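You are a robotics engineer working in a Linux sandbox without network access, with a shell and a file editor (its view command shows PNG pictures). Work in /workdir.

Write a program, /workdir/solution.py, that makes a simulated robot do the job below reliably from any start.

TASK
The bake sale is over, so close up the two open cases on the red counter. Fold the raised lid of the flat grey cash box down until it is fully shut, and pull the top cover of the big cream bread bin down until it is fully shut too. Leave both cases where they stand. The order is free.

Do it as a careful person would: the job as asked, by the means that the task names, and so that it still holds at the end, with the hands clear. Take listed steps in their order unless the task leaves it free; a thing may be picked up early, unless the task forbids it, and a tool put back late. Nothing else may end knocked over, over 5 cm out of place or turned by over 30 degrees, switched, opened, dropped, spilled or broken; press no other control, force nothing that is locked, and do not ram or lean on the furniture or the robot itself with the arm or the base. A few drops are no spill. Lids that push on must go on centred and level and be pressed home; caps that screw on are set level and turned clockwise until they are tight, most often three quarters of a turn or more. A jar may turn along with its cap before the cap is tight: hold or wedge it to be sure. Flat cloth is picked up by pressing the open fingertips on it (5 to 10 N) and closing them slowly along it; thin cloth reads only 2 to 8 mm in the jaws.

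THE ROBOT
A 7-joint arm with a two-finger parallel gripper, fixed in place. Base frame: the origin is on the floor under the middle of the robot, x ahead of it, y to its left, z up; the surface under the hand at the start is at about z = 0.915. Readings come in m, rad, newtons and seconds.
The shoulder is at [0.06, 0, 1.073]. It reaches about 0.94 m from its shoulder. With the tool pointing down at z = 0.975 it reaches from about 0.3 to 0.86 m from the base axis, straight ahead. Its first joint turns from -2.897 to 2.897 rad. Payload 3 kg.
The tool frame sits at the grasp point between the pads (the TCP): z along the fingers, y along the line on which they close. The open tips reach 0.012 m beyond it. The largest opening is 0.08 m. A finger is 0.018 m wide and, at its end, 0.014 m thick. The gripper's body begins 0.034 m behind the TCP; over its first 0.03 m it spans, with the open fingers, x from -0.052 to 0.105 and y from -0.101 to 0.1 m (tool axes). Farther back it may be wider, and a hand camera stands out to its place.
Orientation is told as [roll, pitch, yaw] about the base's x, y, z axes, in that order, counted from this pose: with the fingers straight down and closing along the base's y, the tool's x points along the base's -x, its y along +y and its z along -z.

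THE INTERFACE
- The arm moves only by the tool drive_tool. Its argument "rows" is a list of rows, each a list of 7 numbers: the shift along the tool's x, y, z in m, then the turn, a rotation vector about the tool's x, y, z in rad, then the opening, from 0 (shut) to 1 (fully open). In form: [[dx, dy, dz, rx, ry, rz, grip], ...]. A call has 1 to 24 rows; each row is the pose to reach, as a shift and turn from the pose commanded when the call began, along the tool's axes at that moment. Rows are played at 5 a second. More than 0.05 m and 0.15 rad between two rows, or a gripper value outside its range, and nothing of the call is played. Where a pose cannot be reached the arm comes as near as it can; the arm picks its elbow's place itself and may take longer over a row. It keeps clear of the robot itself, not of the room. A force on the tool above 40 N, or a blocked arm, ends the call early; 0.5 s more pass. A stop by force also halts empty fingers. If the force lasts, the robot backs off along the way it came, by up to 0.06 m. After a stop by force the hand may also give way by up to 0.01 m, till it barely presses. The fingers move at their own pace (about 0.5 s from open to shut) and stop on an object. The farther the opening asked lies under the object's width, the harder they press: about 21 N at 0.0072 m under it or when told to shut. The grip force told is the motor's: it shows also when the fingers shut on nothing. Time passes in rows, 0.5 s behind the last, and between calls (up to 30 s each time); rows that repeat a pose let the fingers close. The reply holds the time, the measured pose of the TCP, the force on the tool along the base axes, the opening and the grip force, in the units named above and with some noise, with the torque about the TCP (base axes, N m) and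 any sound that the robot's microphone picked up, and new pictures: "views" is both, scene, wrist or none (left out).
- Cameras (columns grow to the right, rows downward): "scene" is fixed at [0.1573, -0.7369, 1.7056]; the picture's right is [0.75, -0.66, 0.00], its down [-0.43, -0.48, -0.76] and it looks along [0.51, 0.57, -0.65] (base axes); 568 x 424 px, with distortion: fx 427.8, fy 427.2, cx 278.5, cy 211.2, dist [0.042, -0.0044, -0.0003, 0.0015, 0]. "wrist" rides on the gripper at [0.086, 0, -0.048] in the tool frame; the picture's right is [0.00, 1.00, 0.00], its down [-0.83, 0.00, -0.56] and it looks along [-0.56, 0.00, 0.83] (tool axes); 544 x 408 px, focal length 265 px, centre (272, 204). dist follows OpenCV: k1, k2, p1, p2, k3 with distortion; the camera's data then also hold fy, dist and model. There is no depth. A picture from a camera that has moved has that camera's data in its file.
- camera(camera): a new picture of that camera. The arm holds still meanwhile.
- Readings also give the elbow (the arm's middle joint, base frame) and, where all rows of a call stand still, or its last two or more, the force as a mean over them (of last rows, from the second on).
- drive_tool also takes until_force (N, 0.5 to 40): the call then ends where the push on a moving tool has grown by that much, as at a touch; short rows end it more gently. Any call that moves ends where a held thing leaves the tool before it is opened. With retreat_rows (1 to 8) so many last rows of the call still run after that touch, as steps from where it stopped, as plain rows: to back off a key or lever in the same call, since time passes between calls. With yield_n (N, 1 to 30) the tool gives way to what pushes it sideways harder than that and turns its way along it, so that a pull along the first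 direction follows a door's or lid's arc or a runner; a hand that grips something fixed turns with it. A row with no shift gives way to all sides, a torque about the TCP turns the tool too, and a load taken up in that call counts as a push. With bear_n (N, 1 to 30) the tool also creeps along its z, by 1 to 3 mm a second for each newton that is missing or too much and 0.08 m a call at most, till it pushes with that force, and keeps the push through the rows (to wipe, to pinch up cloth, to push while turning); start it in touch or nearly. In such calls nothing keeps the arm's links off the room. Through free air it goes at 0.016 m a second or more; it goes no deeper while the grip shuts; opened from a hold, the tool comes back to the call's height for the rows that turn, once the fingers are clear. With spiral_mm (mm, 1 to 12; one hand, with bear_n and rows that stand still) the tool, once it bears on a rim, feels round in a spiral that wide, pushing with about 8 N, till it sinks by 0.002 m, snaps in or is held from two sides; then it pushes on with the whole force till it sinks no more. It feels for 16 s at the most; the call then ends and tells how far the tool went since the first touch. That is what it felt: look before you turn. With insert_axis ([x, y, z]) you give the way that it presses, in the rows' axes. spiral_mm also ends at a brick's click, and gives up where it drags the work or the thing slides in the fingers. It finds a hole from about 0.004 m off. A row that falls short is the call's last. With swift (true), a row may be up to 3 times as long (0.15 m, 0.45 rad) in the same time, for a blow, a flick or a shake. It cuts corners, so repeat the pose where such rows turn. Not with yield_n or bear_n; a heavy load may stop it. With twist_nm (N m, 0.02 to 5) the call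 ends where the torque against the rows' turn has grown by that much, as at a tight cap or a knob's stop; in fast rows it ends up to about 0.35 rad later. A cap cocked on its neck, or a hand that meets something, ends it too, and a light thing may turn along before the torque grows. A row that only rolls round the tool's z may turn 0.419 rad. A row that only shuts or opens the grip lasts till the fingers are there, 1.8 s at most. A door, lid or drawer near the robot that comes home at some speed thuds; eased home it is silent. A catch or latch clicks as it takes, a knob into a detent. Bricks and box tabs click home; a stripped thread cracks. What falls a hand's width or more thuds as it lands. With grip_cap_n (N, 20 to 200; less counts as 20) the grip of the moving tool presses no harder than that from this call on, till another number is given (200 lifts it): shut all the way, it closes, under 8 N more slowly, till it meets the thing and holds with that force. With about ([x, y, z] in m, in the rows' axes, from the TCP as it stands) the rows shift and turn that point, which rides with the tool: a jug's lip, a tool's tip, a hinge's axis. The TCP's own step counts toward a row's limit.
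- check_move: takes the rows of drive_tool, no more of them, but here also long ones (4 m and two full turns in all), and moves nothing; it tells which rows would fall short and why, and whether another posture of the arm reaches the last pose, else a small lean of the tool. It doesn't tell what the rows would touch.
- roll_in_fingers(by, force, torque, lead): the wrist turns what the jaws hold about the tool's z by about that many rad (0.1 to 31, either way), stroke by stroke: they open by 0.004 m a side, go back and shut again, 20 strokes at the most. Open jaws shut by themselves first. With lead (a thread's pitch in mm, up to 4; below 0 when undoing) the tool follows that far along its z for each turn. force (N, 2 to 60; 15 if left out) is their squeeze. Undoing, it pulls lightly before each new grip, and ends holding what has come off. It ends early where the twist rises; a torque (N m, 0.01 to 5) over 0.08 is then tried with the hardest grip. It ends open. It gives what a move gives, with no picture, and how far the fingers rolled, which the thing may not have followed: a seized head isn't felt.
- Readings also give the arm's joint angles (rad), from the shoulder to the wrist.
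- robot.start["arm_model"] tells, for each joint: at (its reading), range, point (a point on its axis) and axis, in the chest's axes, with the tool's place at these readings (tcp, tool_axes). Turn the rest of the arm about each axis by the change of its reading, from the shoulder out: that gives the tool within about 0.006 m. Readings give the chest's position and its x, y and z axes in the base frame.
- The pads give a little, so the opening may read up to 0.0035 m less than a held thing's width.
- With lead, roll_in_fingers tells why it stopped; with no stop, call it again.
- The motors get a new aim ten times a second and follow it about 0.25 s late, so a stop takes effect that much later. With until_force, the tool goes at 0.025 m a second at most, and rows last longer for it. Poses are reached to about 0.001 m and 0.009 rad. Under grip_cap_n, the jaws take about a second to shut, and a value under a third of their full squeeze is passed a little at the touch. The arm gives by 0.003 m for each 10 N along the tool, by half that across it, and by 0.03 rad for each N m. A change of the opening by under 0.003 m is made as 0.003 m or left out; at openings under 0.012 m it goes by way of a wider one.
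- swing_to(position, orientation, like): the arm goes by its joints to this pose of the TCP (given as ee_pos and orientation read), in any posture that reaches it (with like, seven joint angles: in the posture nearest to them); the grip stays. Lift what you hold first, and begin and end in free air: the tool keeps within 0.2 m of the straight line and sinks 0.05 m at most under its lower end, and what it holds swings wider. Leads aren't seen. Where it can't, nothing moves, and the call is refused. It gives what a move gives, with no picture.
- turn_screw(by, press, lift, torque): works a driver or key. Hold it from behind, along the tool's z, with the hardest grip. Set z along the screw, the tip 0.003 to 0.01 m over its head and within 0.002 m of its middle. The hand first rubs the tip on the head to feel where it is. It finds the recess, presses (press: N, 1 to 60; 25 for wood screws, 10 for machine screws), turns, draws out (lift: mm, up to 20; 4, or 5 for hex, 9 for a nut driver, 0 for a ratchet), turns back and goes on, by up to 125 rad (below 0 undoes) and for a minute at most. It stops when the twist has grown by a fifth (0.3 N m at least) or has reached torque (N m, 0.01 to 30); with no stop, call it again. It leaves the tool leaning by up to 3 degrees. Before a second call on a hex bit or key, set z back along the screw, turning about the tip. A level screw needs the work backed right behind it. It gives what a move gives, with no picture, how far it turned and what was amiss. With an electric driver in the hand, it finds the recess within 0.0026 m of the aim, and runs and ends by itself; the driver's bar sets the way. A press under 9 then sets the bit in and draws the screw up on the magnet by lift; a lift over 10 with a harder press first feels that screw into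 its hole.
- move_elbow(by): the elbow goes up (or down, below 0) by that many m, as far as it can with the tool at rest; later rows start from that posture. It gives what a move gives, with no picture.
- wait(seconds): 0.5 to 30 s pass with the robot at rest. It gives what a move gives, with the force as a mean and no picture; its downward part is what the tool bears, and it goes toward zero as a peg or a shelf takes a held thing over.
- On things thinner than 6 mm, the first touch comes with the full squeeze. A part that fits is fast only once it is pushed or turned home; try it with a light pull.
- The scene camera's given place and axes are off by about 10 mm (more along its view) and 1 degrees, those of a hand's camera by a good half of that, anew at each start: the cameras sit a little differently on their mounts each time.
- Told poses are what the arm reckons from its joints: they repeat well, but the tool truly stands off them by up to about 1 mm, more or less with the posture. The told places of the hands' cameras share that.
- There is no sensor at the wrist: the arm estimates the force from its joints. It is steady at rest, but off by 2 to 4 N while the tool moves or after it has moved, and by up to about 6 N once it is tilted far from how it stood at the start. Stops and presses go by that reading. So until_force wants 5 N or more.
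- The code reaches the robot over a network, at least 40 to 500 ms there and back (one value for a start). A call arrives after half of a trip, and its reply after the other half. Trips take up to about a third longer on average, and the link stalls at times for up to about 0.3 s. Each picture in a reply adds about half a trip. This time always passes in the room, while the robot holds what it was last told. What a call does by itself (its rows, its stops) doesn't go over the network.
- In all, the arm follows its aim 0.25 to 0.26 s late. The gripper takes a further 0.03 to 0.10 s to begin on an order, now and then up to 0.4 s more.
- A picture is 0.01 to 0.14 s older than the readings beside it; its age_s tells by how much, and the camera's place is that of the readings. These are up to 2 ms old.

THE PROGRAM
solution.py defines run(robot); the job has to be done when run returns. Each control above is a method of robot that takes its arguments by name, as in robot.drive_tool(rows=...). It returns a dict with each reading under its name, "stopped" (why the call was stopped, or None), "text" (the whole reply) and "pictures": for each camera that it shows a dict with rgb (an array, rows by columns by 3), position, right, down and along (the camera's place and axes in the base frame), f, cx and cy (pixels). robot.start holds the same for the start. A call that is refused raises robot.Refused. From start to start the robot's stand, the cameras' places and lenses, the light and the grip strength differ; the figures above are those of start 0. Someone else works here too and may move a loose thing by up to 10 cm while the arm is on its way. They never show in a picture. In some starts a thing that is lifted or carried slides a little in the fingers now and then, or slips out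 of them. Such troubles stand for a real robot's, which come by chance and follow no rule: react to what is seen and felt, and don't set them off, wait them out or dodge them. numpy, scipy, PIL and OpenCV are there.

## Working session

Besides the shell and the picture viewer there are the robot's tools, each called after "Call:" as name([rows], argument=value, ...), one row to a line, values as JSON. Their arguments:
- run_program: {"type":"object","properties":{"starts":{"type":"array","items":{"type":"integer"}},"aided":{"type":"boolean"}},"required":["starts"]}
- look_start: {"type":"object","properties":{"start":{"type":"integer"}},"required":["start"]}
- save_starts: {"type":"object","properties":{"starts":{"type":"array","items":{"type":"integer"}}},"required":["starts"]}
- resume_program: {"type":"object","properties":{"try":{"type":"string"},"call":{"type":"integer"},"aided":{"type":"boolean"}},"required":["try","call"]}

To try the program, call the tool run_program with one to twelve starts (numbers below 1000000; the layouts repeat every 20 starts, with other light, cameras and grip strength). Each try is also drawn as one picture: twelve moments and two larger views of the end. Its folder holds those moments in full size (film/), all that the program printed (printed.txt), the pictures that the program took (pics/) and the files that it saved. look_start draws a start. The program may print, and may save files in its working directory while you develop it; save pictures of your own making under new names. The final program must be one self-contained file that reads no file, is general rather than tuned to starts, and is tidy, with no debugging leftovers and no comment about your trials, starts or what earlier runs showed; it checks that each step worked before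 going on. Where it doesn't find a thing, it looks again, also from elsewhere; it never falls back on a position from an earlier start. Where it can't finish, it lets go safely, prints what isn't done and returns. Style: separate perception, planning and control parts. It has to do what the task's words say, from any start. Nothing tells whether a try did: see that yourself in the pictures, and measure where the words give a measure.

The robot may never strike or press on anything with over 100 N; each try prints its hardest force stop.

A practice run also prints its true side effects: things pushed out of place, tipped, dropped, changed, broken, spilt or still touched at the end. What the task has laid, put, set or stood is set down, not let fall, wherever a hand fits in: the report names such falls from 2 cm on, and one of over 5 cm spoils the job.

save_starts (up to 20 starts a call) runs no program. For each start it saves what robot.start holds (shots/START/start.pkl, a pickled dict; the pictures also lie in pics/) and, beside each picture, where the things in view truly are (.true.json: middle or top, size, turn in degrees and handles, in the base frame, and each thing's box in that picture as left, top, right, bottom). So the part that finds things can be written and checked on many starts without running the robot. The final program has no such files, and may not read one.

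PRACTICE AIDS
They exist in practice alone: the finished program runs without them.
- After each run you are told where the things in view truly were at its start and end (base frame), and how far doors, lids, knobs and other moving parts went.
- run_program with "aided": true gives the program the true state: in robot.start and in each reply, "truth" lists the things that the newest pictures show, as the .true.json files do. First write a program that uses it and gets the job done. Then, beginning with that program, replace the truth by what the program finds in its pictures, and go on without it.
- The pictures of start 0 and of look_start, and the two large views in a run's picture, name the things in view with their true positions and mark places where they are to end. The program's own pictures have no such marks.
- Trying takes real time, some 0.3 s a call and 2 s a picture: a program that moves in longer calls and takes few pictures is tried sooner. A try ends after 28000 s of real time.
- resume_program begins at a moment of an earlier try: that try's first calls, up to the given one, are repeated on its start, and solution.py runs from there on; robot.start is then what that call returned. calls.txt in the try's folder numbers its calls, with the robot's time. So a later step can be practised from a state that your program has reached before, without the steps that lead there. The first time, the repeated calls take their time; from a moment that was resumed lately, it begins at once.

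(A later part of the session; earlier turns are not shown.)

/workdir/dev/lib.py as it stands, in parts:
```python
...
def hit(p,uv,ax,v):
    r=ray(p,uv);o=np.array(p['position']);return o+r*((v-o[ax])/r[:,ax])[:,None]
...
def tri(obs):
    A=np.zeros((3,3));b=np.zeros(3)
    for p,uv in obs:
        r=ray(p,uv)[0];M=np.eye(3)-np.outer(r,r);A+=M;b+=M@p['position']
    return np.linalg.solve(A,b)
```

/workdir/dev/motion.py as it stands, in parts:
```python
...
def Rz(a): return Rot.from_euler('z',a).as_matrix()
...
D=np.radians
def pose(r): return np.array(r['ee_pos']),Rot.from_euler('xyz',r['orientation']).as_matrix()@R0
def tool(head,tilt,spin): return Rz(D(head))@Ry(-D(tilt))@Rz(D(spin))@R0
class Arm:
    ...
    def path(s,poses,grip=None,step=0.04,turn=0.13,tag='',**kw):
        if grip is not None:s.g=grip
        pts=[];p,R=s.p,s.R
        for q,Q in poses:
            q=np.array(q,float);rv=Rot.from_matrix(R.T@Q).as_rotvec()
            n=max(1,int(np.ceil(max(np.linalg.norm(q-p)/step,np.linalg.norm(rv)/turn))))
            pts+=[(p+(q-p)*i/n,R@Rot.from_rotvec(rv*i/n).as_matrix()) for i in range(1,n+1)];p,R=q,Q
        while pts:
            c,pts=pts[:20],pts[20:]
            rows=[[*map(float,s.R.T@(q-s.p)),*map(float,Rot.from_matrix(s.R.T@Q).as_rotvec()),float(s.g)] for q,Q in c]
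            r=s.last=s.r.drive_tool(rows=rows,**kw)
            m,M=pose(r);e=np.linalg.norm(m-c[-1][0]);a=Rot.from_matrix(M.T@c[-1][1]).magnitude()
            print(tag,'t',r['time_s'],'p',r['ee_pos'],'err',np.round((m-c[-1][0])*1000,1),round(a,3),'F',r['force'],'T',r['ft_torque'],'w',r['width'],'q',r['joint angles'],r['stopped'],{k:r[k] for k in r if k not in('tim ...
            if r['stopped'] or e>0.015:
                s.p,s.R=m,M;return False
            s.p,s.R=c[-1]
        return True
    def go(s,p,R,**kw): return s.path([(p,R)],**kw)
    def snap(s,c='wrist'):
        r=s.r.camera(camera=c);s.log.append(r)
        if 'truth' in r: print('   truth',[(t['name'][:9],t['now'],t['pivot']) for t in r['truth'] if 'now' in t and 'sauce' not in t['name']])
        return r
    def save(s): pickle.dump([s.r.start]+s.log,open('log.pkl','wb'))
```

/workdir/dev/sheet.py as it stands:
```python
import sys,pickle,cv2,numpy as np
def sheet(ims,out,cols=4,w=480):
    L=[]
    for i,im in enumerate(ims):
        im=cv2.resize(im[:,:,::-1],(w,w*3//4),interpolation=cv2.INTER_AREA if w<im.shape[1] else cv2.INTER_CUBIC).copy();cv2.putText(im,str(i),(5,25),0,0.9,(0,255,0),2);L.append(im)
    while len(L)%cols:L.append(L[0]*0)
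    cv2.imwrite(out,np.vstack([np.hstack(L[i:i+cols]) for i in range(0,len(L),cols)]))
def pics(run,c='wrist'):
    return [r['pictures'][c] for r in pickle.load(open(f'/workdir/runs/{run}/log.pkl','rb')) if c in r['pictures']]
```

View /workdir/pics/a.jpg

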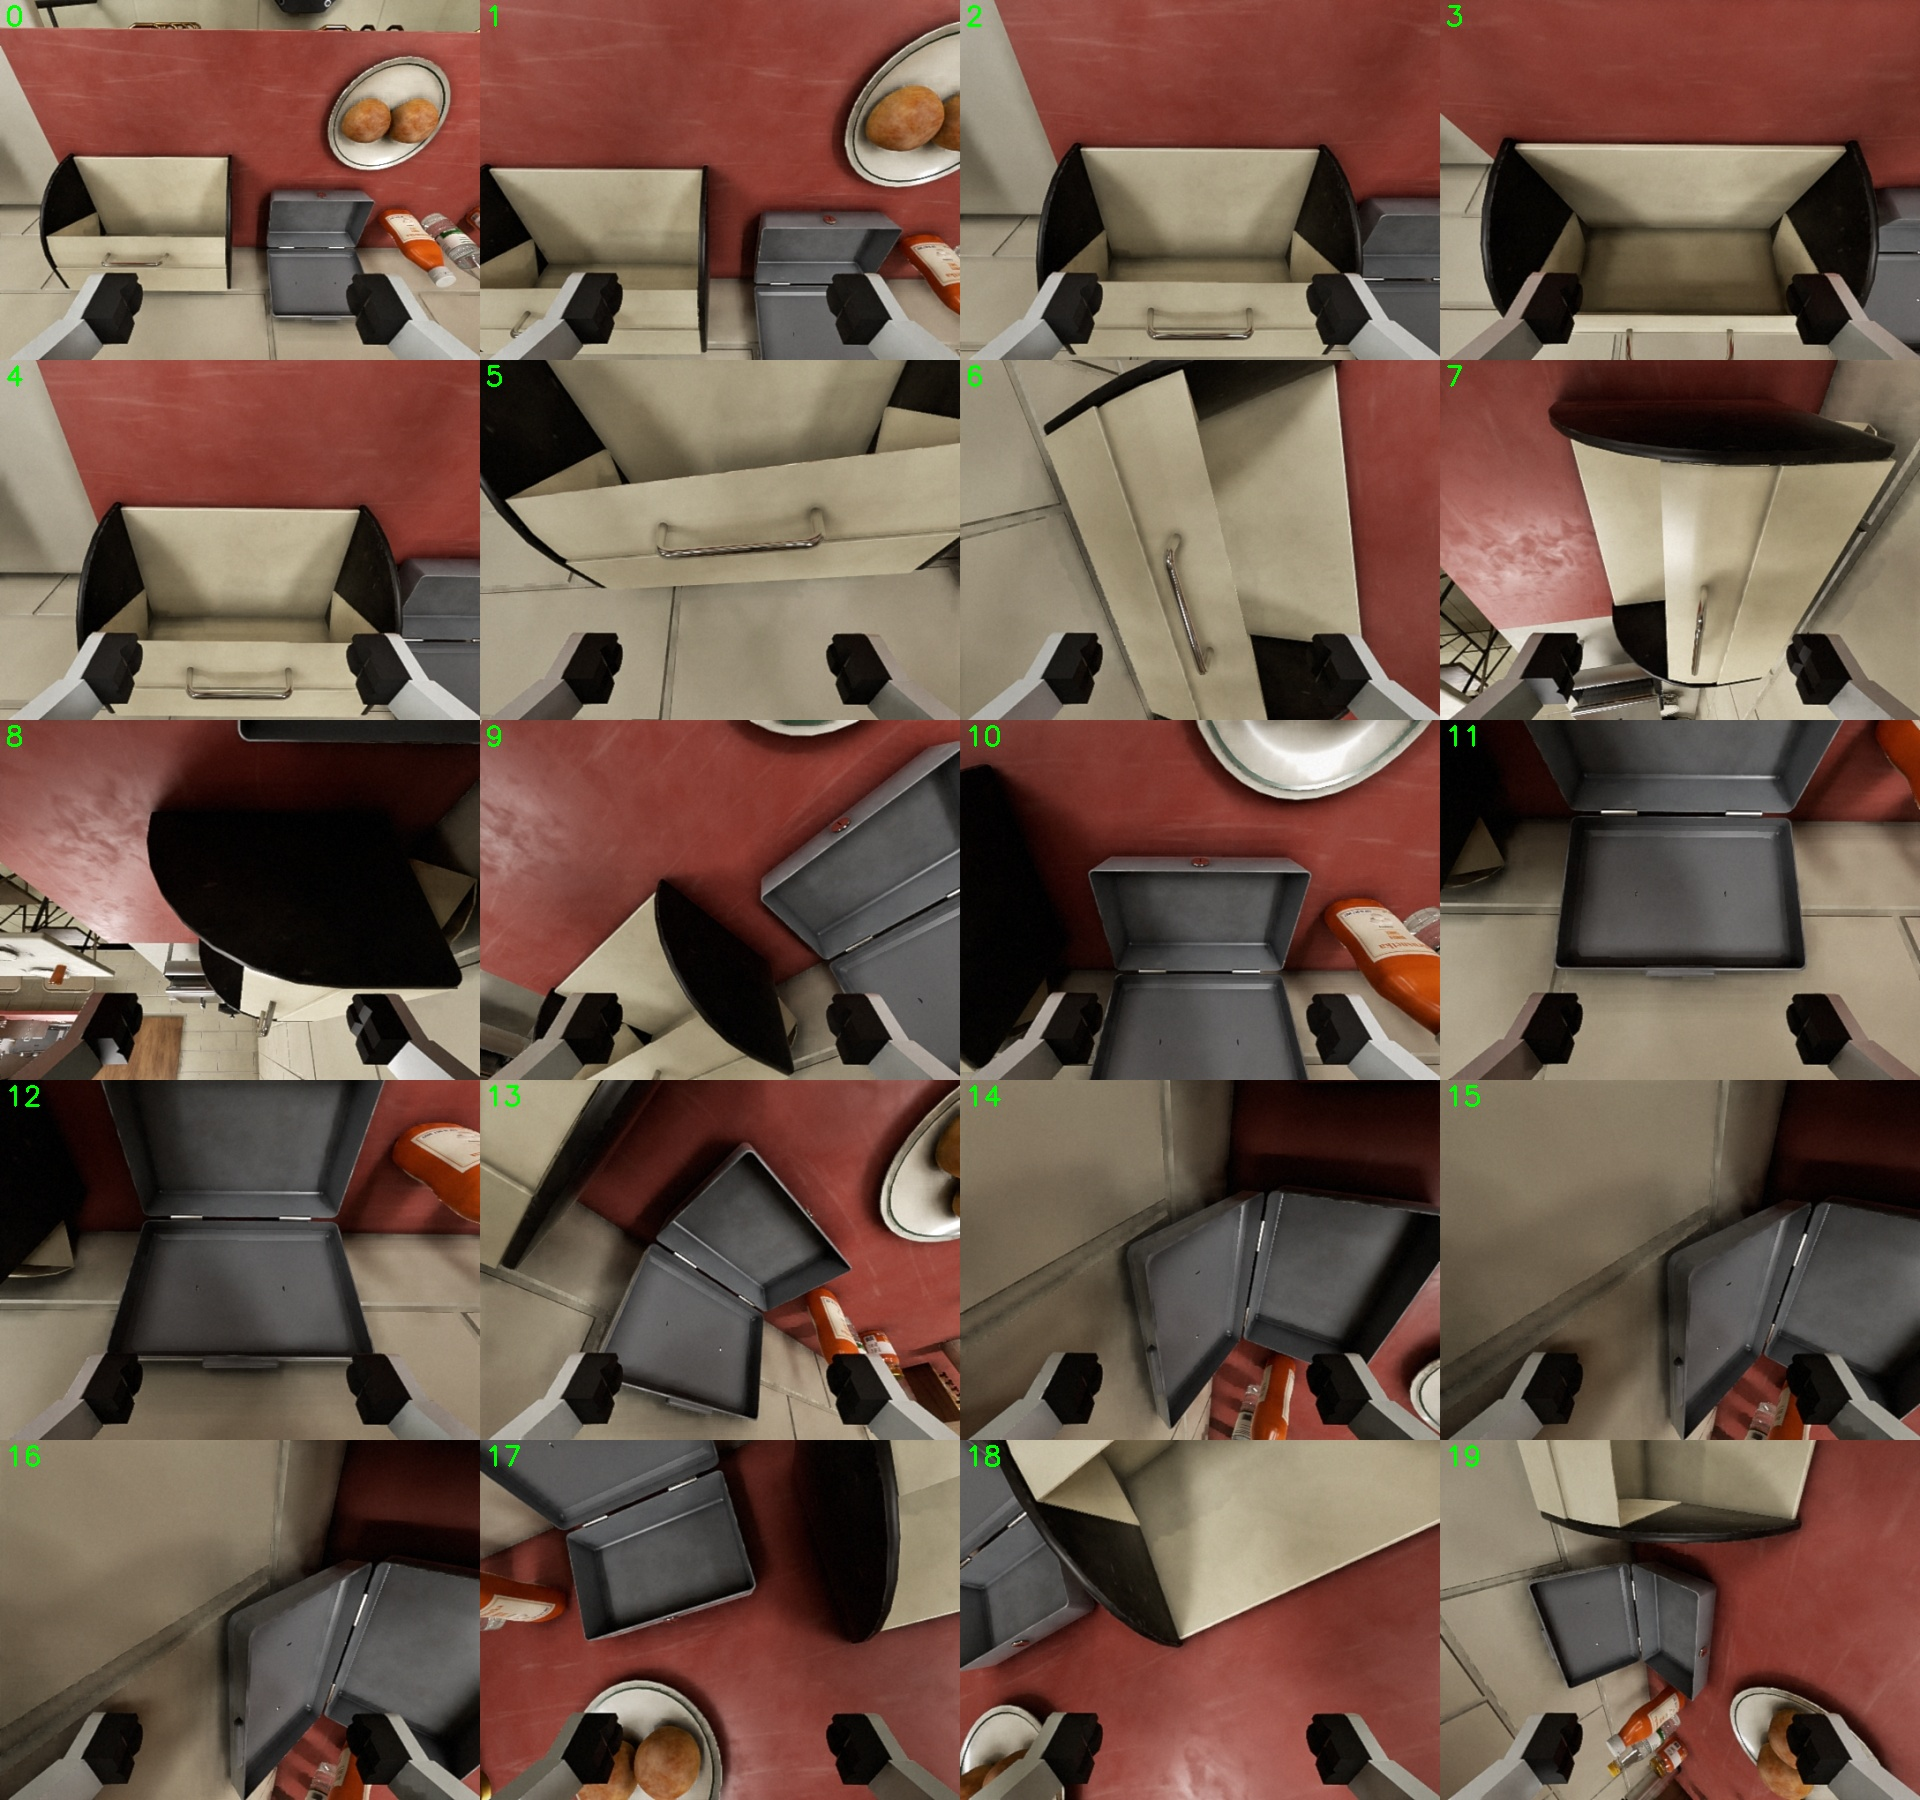

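```bash
cd /workdir/dev; python3 -c "
from sheet import *
from lib import *
np.set_printoptions(precision=3,suppress=True)
P=pics('002_start0')+pics('003_start0')[1:]
k=544/480
def o(i,x,y): return (P[i],[(x-480*(i%4))*k,(y-360*(i//4))*k])
print('box front rim R',tri([o(10,1088,872),o(13,750,1143),o(17,757,1590),o(9,760,895)]))
print('box front rim L',tri([o(10,1312,872),o(13,851,1268),o(17,586,1641)]))
print('box rear rim R',tri([o(10,1113,970),o(13,655,1238),o(17,722,1468),o(11,1570,812),o(14,1270,1191)]))
print('box rear rim L',tri([o(10,1284,970),o(13,766,1311),o(17,566,1530),o(11,1793,812),o(14,1243,1340)]))
print('lid top R',tri([o(11,1555,967),o(14,1140,1252),o(19,1528,1572)]))
print('lid top L',tri([o(11,1807,967),o(14,1171,1426),o(19,1562,1690),o(13,756,1419)]))
print('bin floor front L',tri([o(2,1319,150),o(6,1336,366),o(18,1178,1638),o(3,1845,150),o(19,1795,1517)]))
print('bin floor front R',tri([o(2,1080,150),o(3,1516,150),o(0,75,158),o(7,1613,604)]))
print('cover front L',tri([o(6,1184,370),o(1,699,291),o(0,227,238),o(19,1619,1521)]))
print('cover front R',tri([o(5,506,498),o(0,48,237),o(7,1668,679)]))
print('top back L',tri([o(6,1046,433),o(8,462,988),o(9,793,1074),o(7,1895,455)]))
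print('side front L',tri([o(8,152,812),o(9,664,879),o(2,1326,143),o(18,1183,1645)]))
print('side back L',tri([o(8,385,815),o(9,770,965)]))
print('bar L',tri([o(5,819,542),o(6,1168,556),o(2,1250,336),o(4,289,696)]))
print('bar R',tri([o(5,660,553),o(6,1202,670),o(2,1150,336),o(4,189,696)]))
print('foot L',tri([o(5,817,514),o(6,1176,540),o(2,1250,312)]))
print('plate front L',tri([o(6,1097,407),o(7,1798,464)]))
print('profile',hit(P[8],[o(8,*q)[1] for q in [(152,812),(147,850),(160,895),(195,935),(240,967),(290,982),(340,987),(400,988),(462,988)]],1,-0.318))
"
```

```text
box front rim R [ 0.613 -0.225  0.971]
box front rim L [0.617 0.028 0.969]
box rear rim R [ 0.777 -0.227  0.976]
box rear rim L [0.782 0.026 0.973]
lid top R [ 0.831 -0.232  1.133]
lid top L [0.824 0.022 1.141]
bin floor front L [ 0.451 -0.465  1.117]
bin floor front R [ 0.523 -0.687  0.931]
cover front L [ 0.43  -0.394  1.261]
cover front R [ 0.618 -0.689  1.085]
top back L [ 0.919 -0.504  1.037]
side front L [ 0.52  -0.321  0.916]
side back L [ 0.79  -0.328  0.915]
bar L [ 0.663 -0.477  1.119]
bar R [ 0.582 -0.541  1.169]
foot L [ 0.645 -0.49   1.106]
plate front L [ 0.749 -0.536  1.042]
profile [[ 0.521 -0.318  0.918]
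 [ 0.527 -0.318  0.975]
 [ 0.55  -0.318  1.028]
 [ 0.584 -0.318  1.066]
 [ 0.621 -0.318  1.091]
 [ 0.657 -0.318  1.102]
 [ 0.692 -0.318  1.105]
 [ 0.735 -0.318  1.106]
 [ 0.779 -0.318  1.106]]
```

```bash
cd /workdir/dev; cat > fit0.py <<'E'
from sheet import *
import numpy as np,cv2
from scipy.spatial.transform import Rotation as Rot
from scipy.optimize import least_squares
from lib import Rz
np.set_printoptions(precision=4,suppress=True)
S=dict(zc=0.915,bw=0.125,bf=0.171,bb=0.003,bz=0.969,u0=0.003,u1=0.171,n0=0.0,n1=0.022,u2=0.178,tw=0.03,tn=0.004,
       wi=0.18,wo=0.19,Rs=0.18,xb=0.088,zf=0.925,xf=0.174,Rc=0.172,dc=0.0,xp=-0.01,zp=1.102,Rh=0.205,dh=0.2094,hl=0.055,hr=0.0045,Rsx=0.18)
def box(S,a):
    g=type('o',(),S);E=[];F=[]
    u=np.array([-np.cos(a),0,np.sin(a)]);n=np.array([np.sin(a),0,np.cos(a)])
    L=lambda U,y,N:np.array([0,y,0.969])+U*u+N*n
    B=lambda x,y,z:np.array([-x,y,z])
    for f,a0,a1,h0,h1 in((B,g.bb,g.bf,g.bz,g.zc),(L,g.u0,g.u1,g.n0,g.n1)):
        c=[(a0,-g.bw),(a1,-g.bw),(a1,g.bw),(a0,g.bw)]
        F.append([f(*p,h1) for p in c])
        for i in range(4):
            p,q=c[i],c[(i+1)%4];F.append([f(*p,h0),f(*q,h0),f(*q,h1),f(*p,h1)])
            for h in(h0,h1):
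                A,Bq=f(*p,h),f(*q,h);E.append((A+(Bq-A)*.07,Bq+(A-Bq)*.07,14))
    E.append((L(g.u2,-.025,g.tn),L(g.u2,.025,g.tn),6))
    return E,F
def bin_(S,a):
    g=type('o',(),S);E=[];F=[]
    C=lambda r,t,y:np.array([-r*np.cos(t),y,0.925+r*np.sin(t)])
    V=lambda *v:np.array(v)
    for s in(-1,1):
        for y in(s*g.wi,s*g.wo):
            pr=[V(-g.Rsx,y,g.zc)]+[V(-g.Rsx*np.cos(t),y,0.925+g.Rs*np.sin(t)) for t in np.linspace(0,np.pi/2,13)]+[V(g.xb,y,0.925+g.Rs),V(g.xb,y,g.zc)]
            F.append(pr)
            for i in range(1,14):E.append((pr[i],pr[i+1],2 if i<13 else 6))
            if abs(y)==g.wo:E+=[(pr[14],pr[15],8),(pr[15],pr[0],10)]
        E.append((V(-g.xf,s*g.wi,g.zf),V(-.02,s*g.wi,g.zf),12))
    X=lambda p,m=1:(p+[0,-g.wi*m,0],p+[0,g.wi*m,0])
    def strip(ps):
        for p,q in zip(ps,ps[1:]):F.append([*X(p),*X(q)[::-1]])
    strip([V(-g.xf,0,g.zc),V(-g.xf,0,g.zf),V(g.xb,0,g.zf),V(g.xb,0,g.zp),V(g.xp,0,g.zp)])
    strip([C(g.Rc,a+g.dc+t,0) for t in np.linspace(0,1.55,8)])
    for p in(V(-g.xf,0,g.zc+.002),C(g.Rc,a+g.dc,0),V(g.xb,0,g.zp),V(g.xp,0,g.zp)):E.append((*X(p,.95),20))
    h=C(g.Rh,a+g.dh,0);E.append((h-[0,g.hl,0],h+[0,g.hl,0],10))
    for s in(-1,1):E.append((h+[0,s*g.hl,0],C(g.Rc+.002,a+g.dh,s*g.hl),4))
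    return E,F
def samples(E):
    P=[];T=[]
    for a,b,n in E:
        t=(np.arange(n)+.5)/n;P.append(a+t[:,None]*(b-a));T.append(np.tile((b-a)/np.linalg.norm(b-a),(n,1)))
    return np.vstack(P),np.vstack(T)
def visible(P,F,eye):
    ok=np.ones(len(P),bool);d=eye-P;d/=np.linalg.norm(d,axis=1,keepdims=True)
    for f in F:
        f=np.array(f);n=np.cross(f[1]-f[0],f[-1]-f[0]);n/=np.linalg.norm(n)
        t=((f[0]-P)@n)/(d@n+1e-12);Q=P+t[:,None]*d
        m=np.cross(n,np.roll(f,-1,0)-f);ins=((Q@m.T-(m*f).sum(1))>0).all(1);ok&=~(ins&(t>0.002))
    return ok
def cam(p,c):
    A=np.array([p['right'],p['down'],p['along']]).T
    return p['position']+A@c[:3],A@Rot.from_rotvec(c[3:6]).as_matrix()
def pj(p,c,P):
    o,A=cam(p,c);q=(P-o)@A;return q[:,:2]/q[:,2:]*p['f']+[p['cx']-.5,p['cy']-.5],q[:,2]
OB=[(box,np.array([.786,-.1,0])),(bin_,np.array([.695,-.51,0]))]
def world(S,ang):
    P=[];T=[];F=[]
    for (m,o),a in zip(OB,ang):
        E,f=m(S,np.radians(a));p,t=samples(E);P.append(p+o);T.append(t);F+=[np.array(x)+o for x in f]
    return np.vstack(P),np.vstack(T),F
FM=np.zeros((408,544),np.uint8)
cv2.fillPoly(FM,[np.array([(0,408),(0,395),(85,335),(105,302),(168,302),(170,345),(150,400),(110,408)]),np.array([(544,408),(544,385),(470,335),(450,302),(388,302),(385,345),(405,400),(440,408)])],1)
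def match(p,c,P,T,F,rng):
    uv,z=pj(p,c,P);t=pj(p,c,P+T*1e-3)[0]-uv;t/=np.linalg.norm(t,axis=1,keepdims=True);n=t[:,::-1]*[1,-1]
    ok=visible(P,F,cam(p,c)[0])&(z>.03)&(uv>8).all(1)&(uv<[536,400]).all(1)
    i=np.flatnonzero(ok);i=i[FM[uv[i,1].astype(int),uv[i,0].astype(int)]==0]
    im=cv2.GaussianBlur(np.sqrt(p['rgb'].astype(np.float32)+10),(0,0),.7);s=np.arange(-rng-.5,rng+.6,.5)
    pr=0
    for k in(-2,-1,0,1,2):
        q=(uv[i,None]+k*t[i,None]+s[None,:,None]*n[i,None]).astype(np.float32);pr=pr+cv2.remap(im,q[...,0],q[...,1],cv2.INTER_LINEAR,borderMode=cv2.BORDER_REPLICATE)/5
    g=np.linalg.norm(pr[:,2:]-pr[:,:-2],axis=2);s=s[1:-1]
    pk=np.zeros_like(g,bool);pk[:,1:-1]=(g[:,1:-1]>g[:,2:])&(g[:,1:-1]>=g[:,:-2])
    sc=np.minimum(g,1.2)*pk*np.exp(-.5*(s/rng*1.5)**2);j=sc.argmax(1);good=(g*pk)[np.arange(len(i)),j]>.2
    return i[good],(uv[i]+s[j,None]*n[i])[good],n[i][good],uv[i]
def draw(p,c,S,ang,k=2):
    P,T,F=world(S,ang);i,m,n,uv=match(p,c,P,T,F,3);im=cv2.resize(p['rgb'],None,fx=k,fy=k,interpolation=cv2.INTER_CUBIC);im=(255*(im/255)**.7).astype(np.uint8)
    for q in uv:cv2.circle(im,tuple(np.round((q+.5)*k-.5).astype(int)),2,(0,255,0),-1)
    return im
def solve(V,angs,free,c,S,rs=(12,8,5,4,3,3,2.5)):
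    for it,rng in enumerate(rs):
        fr=free if it>1 else []
        W={a:world(S,a) for a in set(angs)};M=[match(p,c,*W[a],rng) for p,a in zip(V,angs)]
        s0=np.array([S[k] for k in fr])
        def res(x):
            s=dict(S,**dict(zip(fr,x[6:])));W={a:world(s,a)[0] for a in set(angs)}
            return np.concatenate([((pj(p,x,W[a][i])[0]-m)*n).sum(1) for p,a,(i,m,n,_) in zip(V,angs,M)]+[(x[6:]-s0)/.01])
        r=least_squares(res,np.r_[c,s0],loss='cauchy',f_scale=rng/4,x_scale=.01,max_nfev=15);c=r.x[:6];S=dict(S,**dict(zip(fr,r.x[6:])))
        print(rng,len(r.fun),np.median(abs(r.fun)),c)
    print({k:round(float(v),4) for k,v in S.items()});return c,S
if __name__=='__main__':
    V=pics('002_start0')+pics('003_start0')[1:];A=(102.9,65)
    c,S=solve(V,[A]*len(V),[k for k in S if k not in('zc','tw','hr','Rh','dh')],np.zeros(6),S)
    pickle.dump((c,S),open('fit0.pkl','wb'))
    sheet([draw(V[i],c,S,A) for i in(2,6,8,11,14,19)],'../pics/a.jpg',2,900)
E
time python3 fit0.py
```

```text
12 4316 1.8755789614601936 [-0.0034  0.0008  0.0021  0.0049  0.006  -0.0036]
8 4263 1.5549625054650695 [-0.0039  0.0009  0.0025  0.006   0.0066 -0.0052]
5 4227 0.8847353356046591 [-0.0036 -0.0001  0.0054  0.0044  0.0067 -0.006 ]
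4 4219 0.6851844958910892 [-0.0036 -0.0009  0.007   0.0032  0.0069 -0.0059]
3 4155 0.5082248616794027 [-0.0035 -0.002   0.0082  0.0014  0.0069 -0.0064]
3 4135 0.4625579505565848 [-0.0033 -0.0025  0.0087  0.0007  0.0065 -0.0068]
2.5 4034 0.46437958141834645 [-0.0032 -0.0026  0.0088  0.0006  0.0063 -0.0071]
{'zc': 0.915, 'bw': 0.1229, 'bf': 0.1685, 'bb': 0.0029, 'bz': 0.9673, 'u0': -0.0028, 'u1': 0.1674, 'n0': 0.0003, 'n1': 0.0229, 'u2': 0.176, 'tw': 0.03, 'tn': 0.0027, 'wi': 0.1804, 'wo': 0.1887, 'Rs': 0.1733, 'xb': 0.0862, 'zf': 0.9234, 'xf': 0.1672, 'Rc': 0.1697, 'dc': -0.0076, 'xp': -0.0041, 'zp': 1.0981, 'Rh': 0.205, 'dh': 0.2094, 'hl': 0.0539, 'hr': 0.0045, 'Rsx': 0.1738}
real	0m3.964s
user	0m6.816s
sys	0m0.282s
```

View /workdir/pics/a.jpg

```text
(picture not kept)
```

```bash
cd /workdir; python3 - <<'E'
s=open('dev/motion.py').read()
s=s.replace("'t',r['time_s'],'p',r['ee_pos'],","").replace("'T',r['ft_torque'],","").replace("'q',r['joint angles']","'q',np.round(r['joint angles'],1)").replace("if 'now' in t and 'sauce' not in t['name']","if 'now' in t and t['name'][:5] in('donat','bread')")
open('dev/motion.py','w').write(s)
E
cat dev/motion.py > solution.py; cat >> solution.py <<'E'
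def run(robot):
    a=Arm(robot)
    a.go([0.40,-0.3,1.22],tool(0,0,0))
    H=lambda ang,r=0.205:np.array([0.695-r*np.cos(D(ang+12)),-0.51,0.925+r*np.sin(D(ang+12))])
    TB=lambda ang:tool(0,np.interp(ang,[0,40,65],[38,38,27]),90)
    a.go(H(65)-0.07*TB(65)[:,2],TB(65));a.snap()
    a.go(H(65)-0.04*TB(65)[:,2],TB(65),grip=0.5)
    a.go(H(65),TB(65),until_force=10,tag='in')
    a.go(H(65),TB(65),grip=0,tag='grip');a.snap()
    for ang in (60,50,40,30,20,10,5,2,0,-1,-2):
        ok=a.go(H(ang),TB(ang),step=0.008,until_force=20,tag=f'bin{ang}');a.snap()
        if not ok:break
    a.snap('scene')
    a.go(a.p,a.R,grip=0.3,tag='open')
    a.go(a.p-0.06*a.R[:,2],a.R,step=0.01,tag='out');a.snap()
    a.go([0.45,-0.45,1.15],a.R,grip=1);a.snap()
    L=lambda ang,u,n:np.array([0.786-u*np.cos(D(ang))+n*np.sin(D(ang)),-0.1,0.969+u*np.sin(D(ang))+n*np.cos(D(ang))])
    TL=lambda ang:tool(0,180-ang,90)
    a.go(L(102.9,.171,-.2),TL(102.9));a.snap()
    a.go(L(102.9,.171,-.05),TL(102.9),grip=.5);a.snap()
    a.go(L(102.9,.171,.002),TL(102.9),until_force=8,tag='in')
    a.go(a.p,a.R,grip=0,tag='grip');a.snap();a.snap('scene')
    for ang in (98,90,85,80):
        ok=a.go(L(ang,.171,.002),TL(ang),step=0.008,until_force=20,tag=f'box{ang}');a.snap()
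        if not ok:break
    a.go(a.p,a.R,grip=0.4,tag='open');a.snap()
    a.go(a.p-0.04*a.R[:,2],a.R,step=0.005,tag='out');a.snap();a.snap('scene')
    a.save()
E
```

```text
(no output)
```

Call:
run_program(starts=[0], aided=true)

```text
start 0: the program ran to its end; ended at 53 s after 56 calls; force stops 0; side effects: none; picture: runs/004_start0/film.png
truly, at the start (base frame, m): donation cash box lid middle [0.827, -0.1, 1.051], turned to 102.9 degrees (shut 0.0, open 105.0); bread bin lid middle [0.744, -0.51, 1.07], turned to 65.0 degrees (shut 0.0, open 78.0)
truly, at the end (base frame, m): donation cash box lid middle [0.826, -0.101, 1.05], turned to 103.4 degrees (shut 0.0, open 105.0); bread bin lid middle [0.584, -0.51, 1.031], turned to -0.0 degrees (shut 0.0, open 78.0); donation cash box middle [0.699, -0.101, 0.942], turned -90.0 degrees; burger sauce bottle middle [0.71, 0.13, 1.013], turned -90.0 degrees; lid middle [0.73, 0.25, 1.125], turned -90.0 degrees; bread roll middle [0.43, -0.047, 0.949]; dinner plate middle [0.43, 0.0, 0.928], turned 180.0 degrees; bread roll middle [0.43, 0.046, 0.949]; place card drawer middle [0.498, -0.1, 0.78], slid to 0.0 (shut 0.0, open 0.36); bread bin middle [0.65, -0.51, 1.007], turned -90.0 degrees
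truly, parts that move: donation cash box lid turns from 0 (shut) to 105 (open) degrees: 102.9 at the start, 89.2 to 103.4 on the way, 103.4 at the end; bread bin lid turns from 0 (shut) to 78 (open) degrees: 65 at the start, -0 to 65 on the way, -0 at the end; hall fork drawer slides from 0 (shut) to 360 (open) mm: 0 at the start, 0 to 0 on the way, 0 at the end; burger sauce bottle flip lid turns from 0 (shut) to 150 (open) degrees: -0 at the start, -0 to -0 on the way, -0 at the end; place card drawer slides from 0 (shut) to 360 (open) mm: 0 at the start, 0 to 0 on the way, 0 at the end
]
 err [ 0.5 -0.3  0.3] 0.004 F [-0.2, 1.0, -0.2] w 0.0798 q [-1.3 -0.5  1.   2.4  2.4  0.5 -3.6] None {}
   truth [('donation ', 102.9, [0.786, -0.1, 0.969]), ('bread bin', -0.0, [0.694, -0.51, 0.925])]
 err [-0.1 -0.3 -0.6] 0.004 F [0.1, 1.0, -0.6] w 0.0399 q [-2.  -0.9  1.6  1.9  2.5  0.7 -3.3] None {}
   truth [('donation ', 102.9, [0.786, -0.1, 0.969]), ('bread bin', -0.0, [0.694, -0.51, 0.925])]
in err [-0.2 -0.1 -0.6] 0.003 F [-0.3, -0.6, 0.9] w 0.0399 q [-2.2 -1.   1.8  1.7  2.5  0.6 -3.3] None {}
grip err [-0.4  0.  -0.5] 0.002 F [-0.1, -0.9, 0.5] w 0.0119 q [-2.2 -1.   1.8  1.7  2.5  0.6 -3.3] None {'mean force': [-0.18, -0.75, 0.67]}
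   truth [('donation ', 102.9, [0.786, -0.1, 0.97]), ('bread bin', -0.0, [0.694, -0.51, 0.925])]
   truth [('donation ', 102.9, [0.786, -0.1, 0.97]), ('bread bin', -0.0, [0.694, -0.51, 0.925])]
box98 err [-0.3 -0.1 -0.5] 0.003 F [1.6, -0.2, -2.8] w 0.0119 q [-2.1 -1.   1.7  1.8  2.7  0.7 -3.4] None {}
   truth [('donation ', 98.0, [0.787, -0.1, 0.97]), ('bread bin', -0.0, [0.694, -0.51, 0.925])]
box90 err [-0.2 -1.  -0.4] 0.016 F [0.0, 0.5, -4.0] w 0.0115 q [-2.1 -0.9  1.7  1.9  2.8  0.8 -3.6] None {}
   truth [('donation ', 89.9, [0.787, -0.102, 0.97]), ('bread bin', -0.0, [0.694, -0.51, 0.925])]
box85 err [14.8 -0.8  0.2] 0.103 F [-0.2, -0.1, -4.8] w 0.0115 q [-2.1 -0.9  1.7  1.9  2.8  0.8 -3.6] None {'out of reach, approached as far as the arm can': 'row 1 (row 1: joint 5, 7 at its end (1 is at the shoulder); short by 0.008 m and 0.052 rad)'}
   truth [('donation ', 89.9, [0.787, -0.101, 0.97]), ('bread bin', -0.0, [0.694, -0.51, 0.925])]
box80 err [28.3 -0.5  2.1] 0.184 F [0.2, 1.1, -9.1] w 0.0115 q [-2.1 -0.9  1.7  2.   2.9  0.8 -3.6] None {'out of reach, approached as far as the arm can': 'row 1 (row 1: joint 5, 7 at its end (1 is at the shoulder); short by 0.006 m and 0.035 rad)'}
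   truth [('donation ', 89.2, [0.788, -0.101, 0.97]), ('bread bin', -0.0, [0.694, -0.51, 0.925])]
open err [ 0.1 -0.3  0. ] 0.002 F [0.3, 0.2, -0.7] w 0.0315 q [-2.1 -0.9  1.7  2.   2.8  0.8 -3.6] None {'mean force': [0.32, 0.38, -1.58]}
   truth [('donation ', 103.4, [0.785, -0.101, 0.97]), ('bread bin', -0.0, [0.694, -0.51, 0.925])]
out err [-0.5 -0.6  1.4] 0.006 F [1.3, 0.8, 0.3] w 0.0315 q [-2.  -0.9  1.6  2.1  2.9  0.9 -3.6] None {}
   truth [('donation ', 103.4, [0.785, -0.101, 0.97]), ('bread bin', -0.0, [0.694, -0.51, 0.925])]
   truth [('donation ', 103.4, [0.785, -0.101, 0.97]), ('bread bin', -0.0, [0.694, -0.51, 0.925])]
```

```bash
cd /workdir; cut -c1-260 runs/004_start0/printed.txt
```

```text
 err [-0.1  0.1  0.7] 0.002 F [-0.6, 1.1, -0.2] w 0.0801 q [-0.3 -0.4 -0.4  2.  -0.1  1.4 -0.6] None {}
 err [-0.   0.2 -0.2] 0.003 F [-1.0, 0.9, 0.0] w 0.0801 q [-0.5  0.5 -0.4  1.2  0.6  1.2 -2.6] None {}
   truth [('donation ', 102.9, [0.786, -0.1, 0.969]), ('bread bin', 65.0, [0.695, -0.51, 0.925])]
 err [ 0.3 -0.1 -0.3] 0.003 F [1.0, 2.2, -0.9] w 0.0399 q [-0.5  0.5 -0.4  1.2  0.6  1.1 -2.6] None {}
in err [ 0.3  0.2 -0.2] 0.003 F [0.1, 1.7, 0.2] w 0.0399 q [-0.5  0.6 -0.4  1.3  0.6  1.1 -2.6] None {}
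grip err [ 0.2  0.2 -0.2] 0.005 F [0.2, 1.6, 0.4] w 0.008 q [-0.5  0.6 -0.4  1.2  0.6  1.1 -2.6] None {'mean force': [0.12, 1.69, 0.33]}
   truth [('donation ', 102.9, [0.786, -0.1, 0.969]), ('bread bin', 65.0, [0.694, -0.51, 0.925])]
bin60 err [1.2 0.4 0.2] 0.003 F [3.9, 1.8, 1.3] w 0.008 q [-0.5  0.5 -0.4  1.4  0.7  1.  -2.7] None {}
   truth [('donation ', 102.9, [0.786, -0.1, 0.969]), ('bread bin', 60.3, [0.694, -0.51, 0.925])]
bin50 err [0.6 0.2 0.5] 0.003 F [1.2, 3.9, 3.4] w 0.008 q [-0.5  0.4 -0.4  1.6  0.8  0.9 -2.8] None {}
   truth [('donation ', 102.9, [0.786, -0.1, 0.969]), ('bread bin', 50.3, [0.694, -0.51, 0.925])]
bin40 err [0.1 0.2 0.3] 0.002 F [3.0, 2.7, 1.3] w 0.008 q [-0.6  0.4 -0.3  1.7  0.9  0.8 -3. ] None {}
   truth [('donation ', 102.9, [0.786, -0.1, 0.969]), ('bread bin', 40.1, [0.694, -0.51, 0.925])]
bin30 err [0.4 0.  0.1] 0.003 F [1.6, 3.2, 1.3] w 0.008 q [-0.6  0.3 -0.3  1.8  0.9  0.8 -3. ] None {}
   truth [('donation ', 102.9, [0.786, -0.1, 0.969]), ('bread bin', 30.2, [0.694, -0.51, 0.925])]
bin20 err [ 0.2  0.1 -0.1] 0.003 F [2.0, 3.4, 0.5] w 0.008 q [-0.6  0.3 -0.3  1.9  1.   0.8 -3.1] None {}
   truth [('donation ', 102.9, [0.786, -0.1, 0.969]), ('bread bin', 20.1, [0.694, -0.51, 0.925])]
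bin10 err [ 0.2  0.2 -0.3] 0.003 F [1.0, 3.4, 0.7] w 0.008 q [-0.6  0.4 -0.4  1.9  1.1  0.8 -3.2] None {}
   truth [('donation ', 102.9, [0.786, -0.1, 0.969]), ('bread bin', 10.2, [0.694, -0.51, 0.925])]
bin5 err [-0.2  0.  -0.7] 0.002 F [1.6, 3.2, 2.1] w 0.008 q [-0.6  0.4 -0.4  1.9  1.1  0.7 -3.3] None {}
   truth [('donation ', 102.9, [0.786, -0.1, 0.969]), ('bread bin', 5.0, [0.694, -0.51, 0.925])]
bin2 err [ 0.1  0.1 -0.2] 0.002 F [0.9, 1.6, 2.0] w 0.008 q [-0.6  0.4 -0.4  1.9  1.1  0.7 -3.3] None {}
   truth [('donation ', 102.9, [0.786, -0.1, 0.969]), ('bread bin', 2.2, [0.694, -0.51, 0.925])]
bin0 err [ 0.   0.3 -0. ] 0.002 F [0.4, 0.7, 1.2] w 0.008 q [-0.6  0.4 -0.3  1.9  1.1  0.7 -3.3] None {'heard': 'thud'}
   truth [('donation ', 102.9, [0.786, -0.1, 0.969]), ('bread bin', 0.2, [0.694, -0.51, 0.925])]
bin-1 err [0.8 0.1 2.7] 0.003 F [1.0, 2.9, 5.9] w 0.008 q [-0.6  0.4 -0.3  1.9  1.1  0.7 -3.3] None {}
   truth [('donation ', 102.9, [0.786, -0.1, 0.969]), ('bread bin', -0.0, [0.694, -0.51, 0.925])]
bin-2 err [1.5 0.1 6.1] 0.004 F [3.5, 1.6, 12.6] w 0.008 q [-0.6  0.4 -0.3  1.9  1.1  0.7 -3.3] None {}
   truth [('donation ', 102.9, [0.786, -0.1, 0.969]), ('bread bin', -0.0, [0.694, -0.51, 0.925])]
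   truth [('donation ', 102.9, [0.786, -0.1, 0.969]), ('bread bin', -0.0, [0.694, -0.51, 0.925])]
open err [1.5 0.1 6.1] 0.004 F [0.9, 0.2, 1.8] w 0.0241 q [-0.6  0.4 -0.3  1.9  1.1  0.7 -3.3] None {'mean force': [0.99, 0.24, 1.89]}
out err [ 0.3 -0.1  0.6] 0.003 F [1.1, 1.1, 1.1] w 0.0241 q [-0.6  0.3 -0.4  2.   1.   0.8 -3.3] None {}
   truth [('donation ', 102.9, [0.786, -0.1, 0.969]), ('bread bin', -0.0, [0.694, -0.51, 0.925])]
 err [-0.3  0.4  0.3] 0.0 F [-0.3, 1.3, -1.9] w 0.0798 q [-0.6 -0.1 -0.4  2.1  0.7  0.8 -2.9] None {}
   truth [('donation ', 102.9, [0.786, -0.1, 0.969]), ('bread bin', -0.0, [0.694, -0.51, 0.925])]
 err [ 0.5 -0.3  0.3] 0.004 F [-0.2, 1.0, -0.2] w 0.0798 q [-1.3 -0.5  1.   2.4  2.4  0.5 -3.6] None {}
   truth [('donation ', 102.9, [0.786, -0.1, 0.969]), ('bread bin', -0.0, [0.694, -0.51, 0.925])]
 err [-0.1 -0.3 -0.6] 0.004 F [0.1, 1.0, -0.6] w 0.0399 q [-2.  -0.9  1.6  1.9  2.5  0.7 -3.3] None {}
   truth [('donation ', 102.9, [0.786, -0.1, 0.969]), ('bread bin', -0.0, [0.694, -0.51, 0.925])]
in err [-0.2 -0.1 -0.6] 0.003 F [-0.3, -0.6, 0.9] w 0.0399 q [-2.2 -1.   1.8  1.7  2.5  0.6 -3.3] None {}
grip err [-0.4  0.  -0.5] 0.002 F [-0.1, -0.9, 0.5] w 0.0119 q [-2.2 -1.   1.8  1.7  2.5  0.6 -3.3] None {'mean force': [-0.18, -0.75, 0.67]}
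   truth [('donation ', 102.9, [0.786, -0.1, 0.97]), ('bread bin', -0.0, [0.694, -0.51, 0.925])]
   truth [('donation ', 102.9, [0.786, -0.1, 0.97]), ('bread bin', -0.0, [0.694, -0.51, 0.925])]
box98 err [-0.3 -0.1 -0.5] 0.003 F [1.6, -0.2, -2.8] w 0.0119 q [-2.1 -1.   1.7  1.8  2.7  0.7 -3.4] None {}
   truth [('donation ', 98.0, [0.787, -0.1, 0.97]), ('bread bin', -0.0, [0.694, -0.51, 0.925])]
box90 err [-0.2 -1.  -0.4] 0.016 F [0.0, 0.5, -4.0] w 0.0115 q [-2.1 -0.9  1.7  1.9  2.8  0.8 -3.6] None {}
   truth [('donation ', 89.9, [0.787, -0.102, 0.97]), ('bread bin', -0.0, [0.694, -0.51, 0.925])]
box85 err [14.8 -0.8  0.2] 0.103 F [-0.2, -0.1, -4.8] w 0.0115 q [-2.1 -0.9  1.7  1.9  2.8  0.8 -3.6] None {'out of reach, approached as far as the arm can': 'row 1 (row 1: joint 5, 7 at its end (1 is at the shoulder); short by 0.008 m and 0.052 rad)'}
   truth [('donation ', 89.9, [0.787, -0.101, 0.97]), ('bread bin', -0.0, [0.694, -0.51, 0.925])]
box80 err [28.3 -0.5  2.1] 0.184 F [0.2, 1.1, -9.1] w 0.0115 q [-2.1 -0.9  1.7  2.   2.9  0.8 -3.6] None {'out of reach, approached as far as the arm can': 'row 1 (row 1: joint 5, 7 at its end (1 is at the shoulder); short by 0.006 m and 0.035 rad)'}
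   truth [('donation ', 89.2, [0.788, -0.101, 0.97]), ('bread bin', -0.0, [0.694, -0.51, 0.925])]
open err [ 0.1 -0.3  0. ] 0.002 F [0.3, 0.2, -0.7] w 0.0315 q [-2.1 -0.9  1.7  2.   2.8  0.8 -3.6] None {'mean force': [0.32, 0.38, -1.58]}
   truth [('donation ', 103.4, [0.785, -0.101, 0.97]), ('bread bin', -0.0, [0.694, -0.51, 0.925])]
out err [-0.5 -0.6  1.4] 0.006 F [1.3, 0.8, 0.3] w 0.0315 q [-2.  -0.9  1.6  2.1  2.9  0.9 -3.6] None {}
   truth [('donation ', 103.4, [0.785, -0.101, 0.97]), ('bread bin', -0.0, [0.694, -0.51, 0.925])]
   truth [('donation ', 103.4, [0.785, -0.101, 0.97]), ('bread bin', -0.0, [0.694, -0.51, 0.925])]
```

```bash
cd /workdir; python3 - <<'E'
s=open('dev/motion.py').read()
s=s.replace("[(t['name'][:9],t['now'],t['pivot']) for","[(t['now'],*t['pivot'][:2]) for")
open('dev/motion.py','w').write(s)
E
cat dev/motion.py > solution.py; cat >> solution.py <<'E'
def run(robot):
    a=Arm(robot)
    T={t['name']:t for t in robot.start['truth']}
    def fr(t):
        return np.array(t['pivot']),np.degrees(np.arctan2(-t['axis'][0],t['axis'][1]))
    o,h=fr(T['donation cash box lid']);o2,h2=fr(T['bread bin lid'])
    W=lambda x,y,z:o+Rz(D(h))@[x,y,z]
    a.go(W(-.38,-.2,.25),tool(h,0,0));a.snap()
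    a.go(W(-.3,-.2,.22),tool(h,35,90));a.snap()
    def fing(r,th,t,g,side):
        R=tool(h,t,90);e=Rz(D(h))@[np.cos(D(t)),0,np.sin(D(t))]
        return W(-r*np.cos(D(th)),0,r*np.sin(D(th)))-side*g/2*e-0.012*R[:,2],R
    p,R=fing(.175,109.4,50,.06,1)
    up=np.array([0,0,1.]);fw=Rz(D(h))@[1,0,0]
    a.go(p+.03*up-.12*fw,R);a.snap()
    a.go(p+.018*up-.04*fw,R,grip=.75);a.snap()
    a.go(p+.018*up,R,until_force=8,tag='over');a.snap()
    a.go(p-.004*up,R,until_force=6,step=.002,tag='touch');a.snap();a.snap('scene')
    print('touch at',np.round((pose(a.last)[0]-p)*1000,1))
    for th,t in ((102,47),(95,42),(88,42),(84,42),(80,42),(75,42),(70,42)):
        ok=a.go(*fing(.174,th,t,.06,1),step=0.005,until_force=20,tag=f'hook{th}');a.snap()
    a.snap('scene')
    a.go(*fing(.160,49,42,.08,-1),grip=1,step=.005,tag='wide');a.snap()
    for r,th in ((.16,40),(.16,30),(.16,20),(.16,12),(.16,7),(.168,3.5),(.175,.5),(.185,-.5),(.2,0)):
        ok=a.go(*fing(r,th,42,.08,-1),step=0.005 if th>5 else .002,until_force=15,tag=f'lower{th}');a.snap()
        if th==7:a.snap('scene')
    a.go(W(-.2,0,.12),tool(h,25,90));a.snap()
    R=tool(h,10,90)
    a.go(W(-.148,0,.06),R,grip=0)
    a.go(W(-.148,0,.025),R,until_force=15,step=.002,tag='press');a.snap();print(pose(a.last)[0]-o)
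    a.go(W(-.148,0,.08),R)
    a.go(W(-.3,-.2,.22),tool(h,35,90),grip=1);a.snap()
    H=lambda ang,r=0.205:o2+Rz(D(h2))@[-r*np.cos(D(ang+12)),0,r*np.sin(D(ang+12))]
    TB=lambda ang:tool(h2,np.interp(ang,[0,40,65],[38,38,27]),90)
    a.go(H(65)-0.07*TB(65)[:,2],TB(65));a.snap()
    a.go(H(65)-0.04*TB(65)[:,2],TB(65),grip=0.5)
    a.go(H(65),TB(65),until_force=10,tag='in')
    a.go(H(65),TB(65),grip=0,tag='grip')
    a.path([(H(x),TB(x)) for x in range(62,4,-3)],tag='bin')
    a.path([(H(x),TB(x)) for x in np.arange(4.5,-3,-.5)],until_force=12,tag='home')
    a.go(a.p,a.R,grip=0.3,tag='open')
    a.go(a.p-0.06*a.R[:,2],a.R,step=0.01,tag='out')
    a.go(a.p-0.08*a.R[:,2],a.R,grip=1);a.snap()
    a.go(W(-.3,-.2,.22),tool(h,35,90),grip=1);a.snap()
    a.go(W(-.3,-.2,.25),tool(h,0,0));a.snap();a.snap('scene')
    a.save()
E
```

```text
(no output)
```

Call:
run_program(starts=[0], aided=true)

```text
start 0: the program ran to its end; ended at 81 s after 73 calls; force stops 0; side effects: none; picture: runs/005_start0/film.png
truly, at the start (base frame, m): donation cash box lid middle [0.827, -0.1, 1.051], turned to 102.9 degrees (shut 0.0, open 105.0); bread bin lid middle [0.744, -0.51, 1.07], turned to 65.0 degrees (shut 0.0, open 78.0)
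truly, at the end (base frame, m): donation cash box lid middle [0.827, -0.1, 1.051], turned to 102.9 degrees (shut 0.0, open 105.0); bread bin lid middle [0.584, -0.51, 1.031], turned to -0.0 degrees (shut 0.0, open 78.0); bread bin middle [0.651, -0.51, 1.007], turned -90.0 degrees; bread roll middle [0.43, -0.047, 0.949]; donation cash box middle [0.7, -0.1, 0.941], turned -90.0 degrees; dinner plate middle [0.43, 0.0, 0.928], turned 180.0 degrees; bread roll middle [0.43, 0.046, 0.949]
truly, parts that move: donation cash box lid turns from 0 (shut) to 105 (open) degrees: 102.9 at the start, 102.9 to 102.9 on the way, 102.9 at the end; bread bin lid turns from 0 (shut) to 78 (open) degrees: 65 at the start, -0 to 65 on the way, -0 at the end; burger sauce bottle flip lid turns from 0 (shut) to 150 (open) degrees: -0 at the start, -0 to -0 on the way, -0 at the end; place card drawer slides from 0 (shut) to 360 (open) mm: 0 at the start, 0 to 0 on the way, 0 at the end; ticket drawer slides from 0 (shut) to 360 (open) mm: 0 at the start, 0 to 0 on the way, 0 at the end
 0.786, -0.1), (65.0, 0.695, -0.51)]
 err [-0.1  0.6  0.1] 0.008 F [0.6, 1.6, -0.7] w 0.0801 q [ 0.2 -0.2 -0.4  2.4 -0.   0.5 -1.7] None {}
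   truth [(102.9, 0.786, -0.1), (65.0, 0.695, -0.51)]
 err [ 0.2 -0.2 -0.3] 0.007 F [-1.7, 1.1, 2.5] w 0.0 q [ 0.3  0.1 -0.5  2.1  0.1  0.8 -1.8] None {}
press err [0.3 0.7 0.1] 0.004 F [-0.2, 3.3, 0.6] w 0.0 q [ 0.3  0.1 -0.4  2.2  0.1  0.7 -1.8] None {}
   truth [(102.9, 0.786, -0.1), (65.0, 0.695, -0.51)]
[-0.1477  0.0007  0.0251]
 err [0.1 0.5 0.4] 0.006 F [0.8, 2.9, 0.1] w 0.0 q [ 0.3  0.1 -0.4  2.1  0.1  0.8 -1.8] None {}
 err [0.3 0.9 0.6] 0.004 F [0.5, 2.6, -0.7] w 0.0801 q [ 0.1 -0.5 -0.7  2.3 -0.   0.7 -2.2] None {}
   truth [(102.9, 0.786, -0.1), (65.0, 0.695, -0.51)]
 err [-0.2  1.3  0.7] 0.003 F [1.1, 2.5, 1.9] w 0.0801 q [-0.2  0.6 -1.   1.2  0.9  1.3 -2.7] None {}
   truth [(102.9, 0.786, -0.1), (65.0, 0.695, -0.51)]
 err [-0.3  0.3  0.2] 0.002 F [0.8, 0.8, -1.7] w 0.0399 q [-0.2  0.7 -0.9  1.2  1.   1.3 -2.7] None {}
in err [-0.7  0.3  0.6] 0.002 F [0.2, 2.2, 0.7] w 0.0399 q [-0.2  0.7 -0.9  1.2  1.   1.2 -2.7] None {}
grip err [-0.6  0.5  0.7] 0.002 F [1.0, 2.2, 1.0] w 0.008 q [-0.2  0.7 -0.9  1.2  1.   1.2 -2.7] None {'mean force': [0.72, 2.17, 0.87]}
bin err [-1.9  0.5  0.4] 0.002 F [-1.6, -0.3, 0.6] w 0.008 q [-0.2  0.5 -0.9  1.9  1.3  0.9 -3.4] None {}
home err [ 0.3  0.6 10. ] 0.0 F [-0.7, 1.7, 2.5] w 0.008 q [-0.2  0.5 -0.9  1.9  1.3  0.9 -3.4] stopped in row 14: the force on the tool changed by as much as was asked; the commanded pose now lies on the row's line, as far along as the tool got {'stopped in row 14': "the force on the tool changed by as much as was asked; the commanded pose now lies on the row's line, as far along as the tool got"}
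open err [ 0.1  0.1 -0.1] 0.0 F [-0.5, 2.1, 2.0] w 0.0241 q [-0.2  0.5 -0.9  1.9  1.3  0.9 -3.4] None {'mean force': [-0.52, 2.04, 2.1]}
out err [ 0.3  0.5 -0.3] 0.0 F [0.9, 2.0, -1.4] w 0.0241 q [-0.1  0.4 -0.9  2.   1.2  0.9 -3.4] None {}
 err [ 1.1  0.6 -0.6] 0.002 F [1.0, 2.3, -0.7] w 0.0801 q [-0.1  0.2 -1.   2.   1.   0.9 -3.2] None {}
   truth [(102.9, 0.786, -0.1), (-0.0, 0.695, -0.51)]
 err [ 0.6  0.4 -0.1] 0.009 F [0.1, 1.7, -0.1] w 0.0801 q [-0.1 -0.4 -0.5  2.3  0.2  0.7 -2.3] None {}
   truth [(102.9, 0.786, -0.1), (-0.0, 0.695, -0.51)]
 err [ 1.3  0.5 -1. ] 0.005 F [0.2, 2.7, -0.7] w 0.0801 q [-0.4 -0.1 -0.2  1.8 -0.   1.4 -0.6] None {}
   truth [(102.9, 0.786, -0.1), (-0.0, 0.695, -0.51)]
   truth [(102.9, 0.786, -0.1), (-0.0, 0.695, -0.51)]
```

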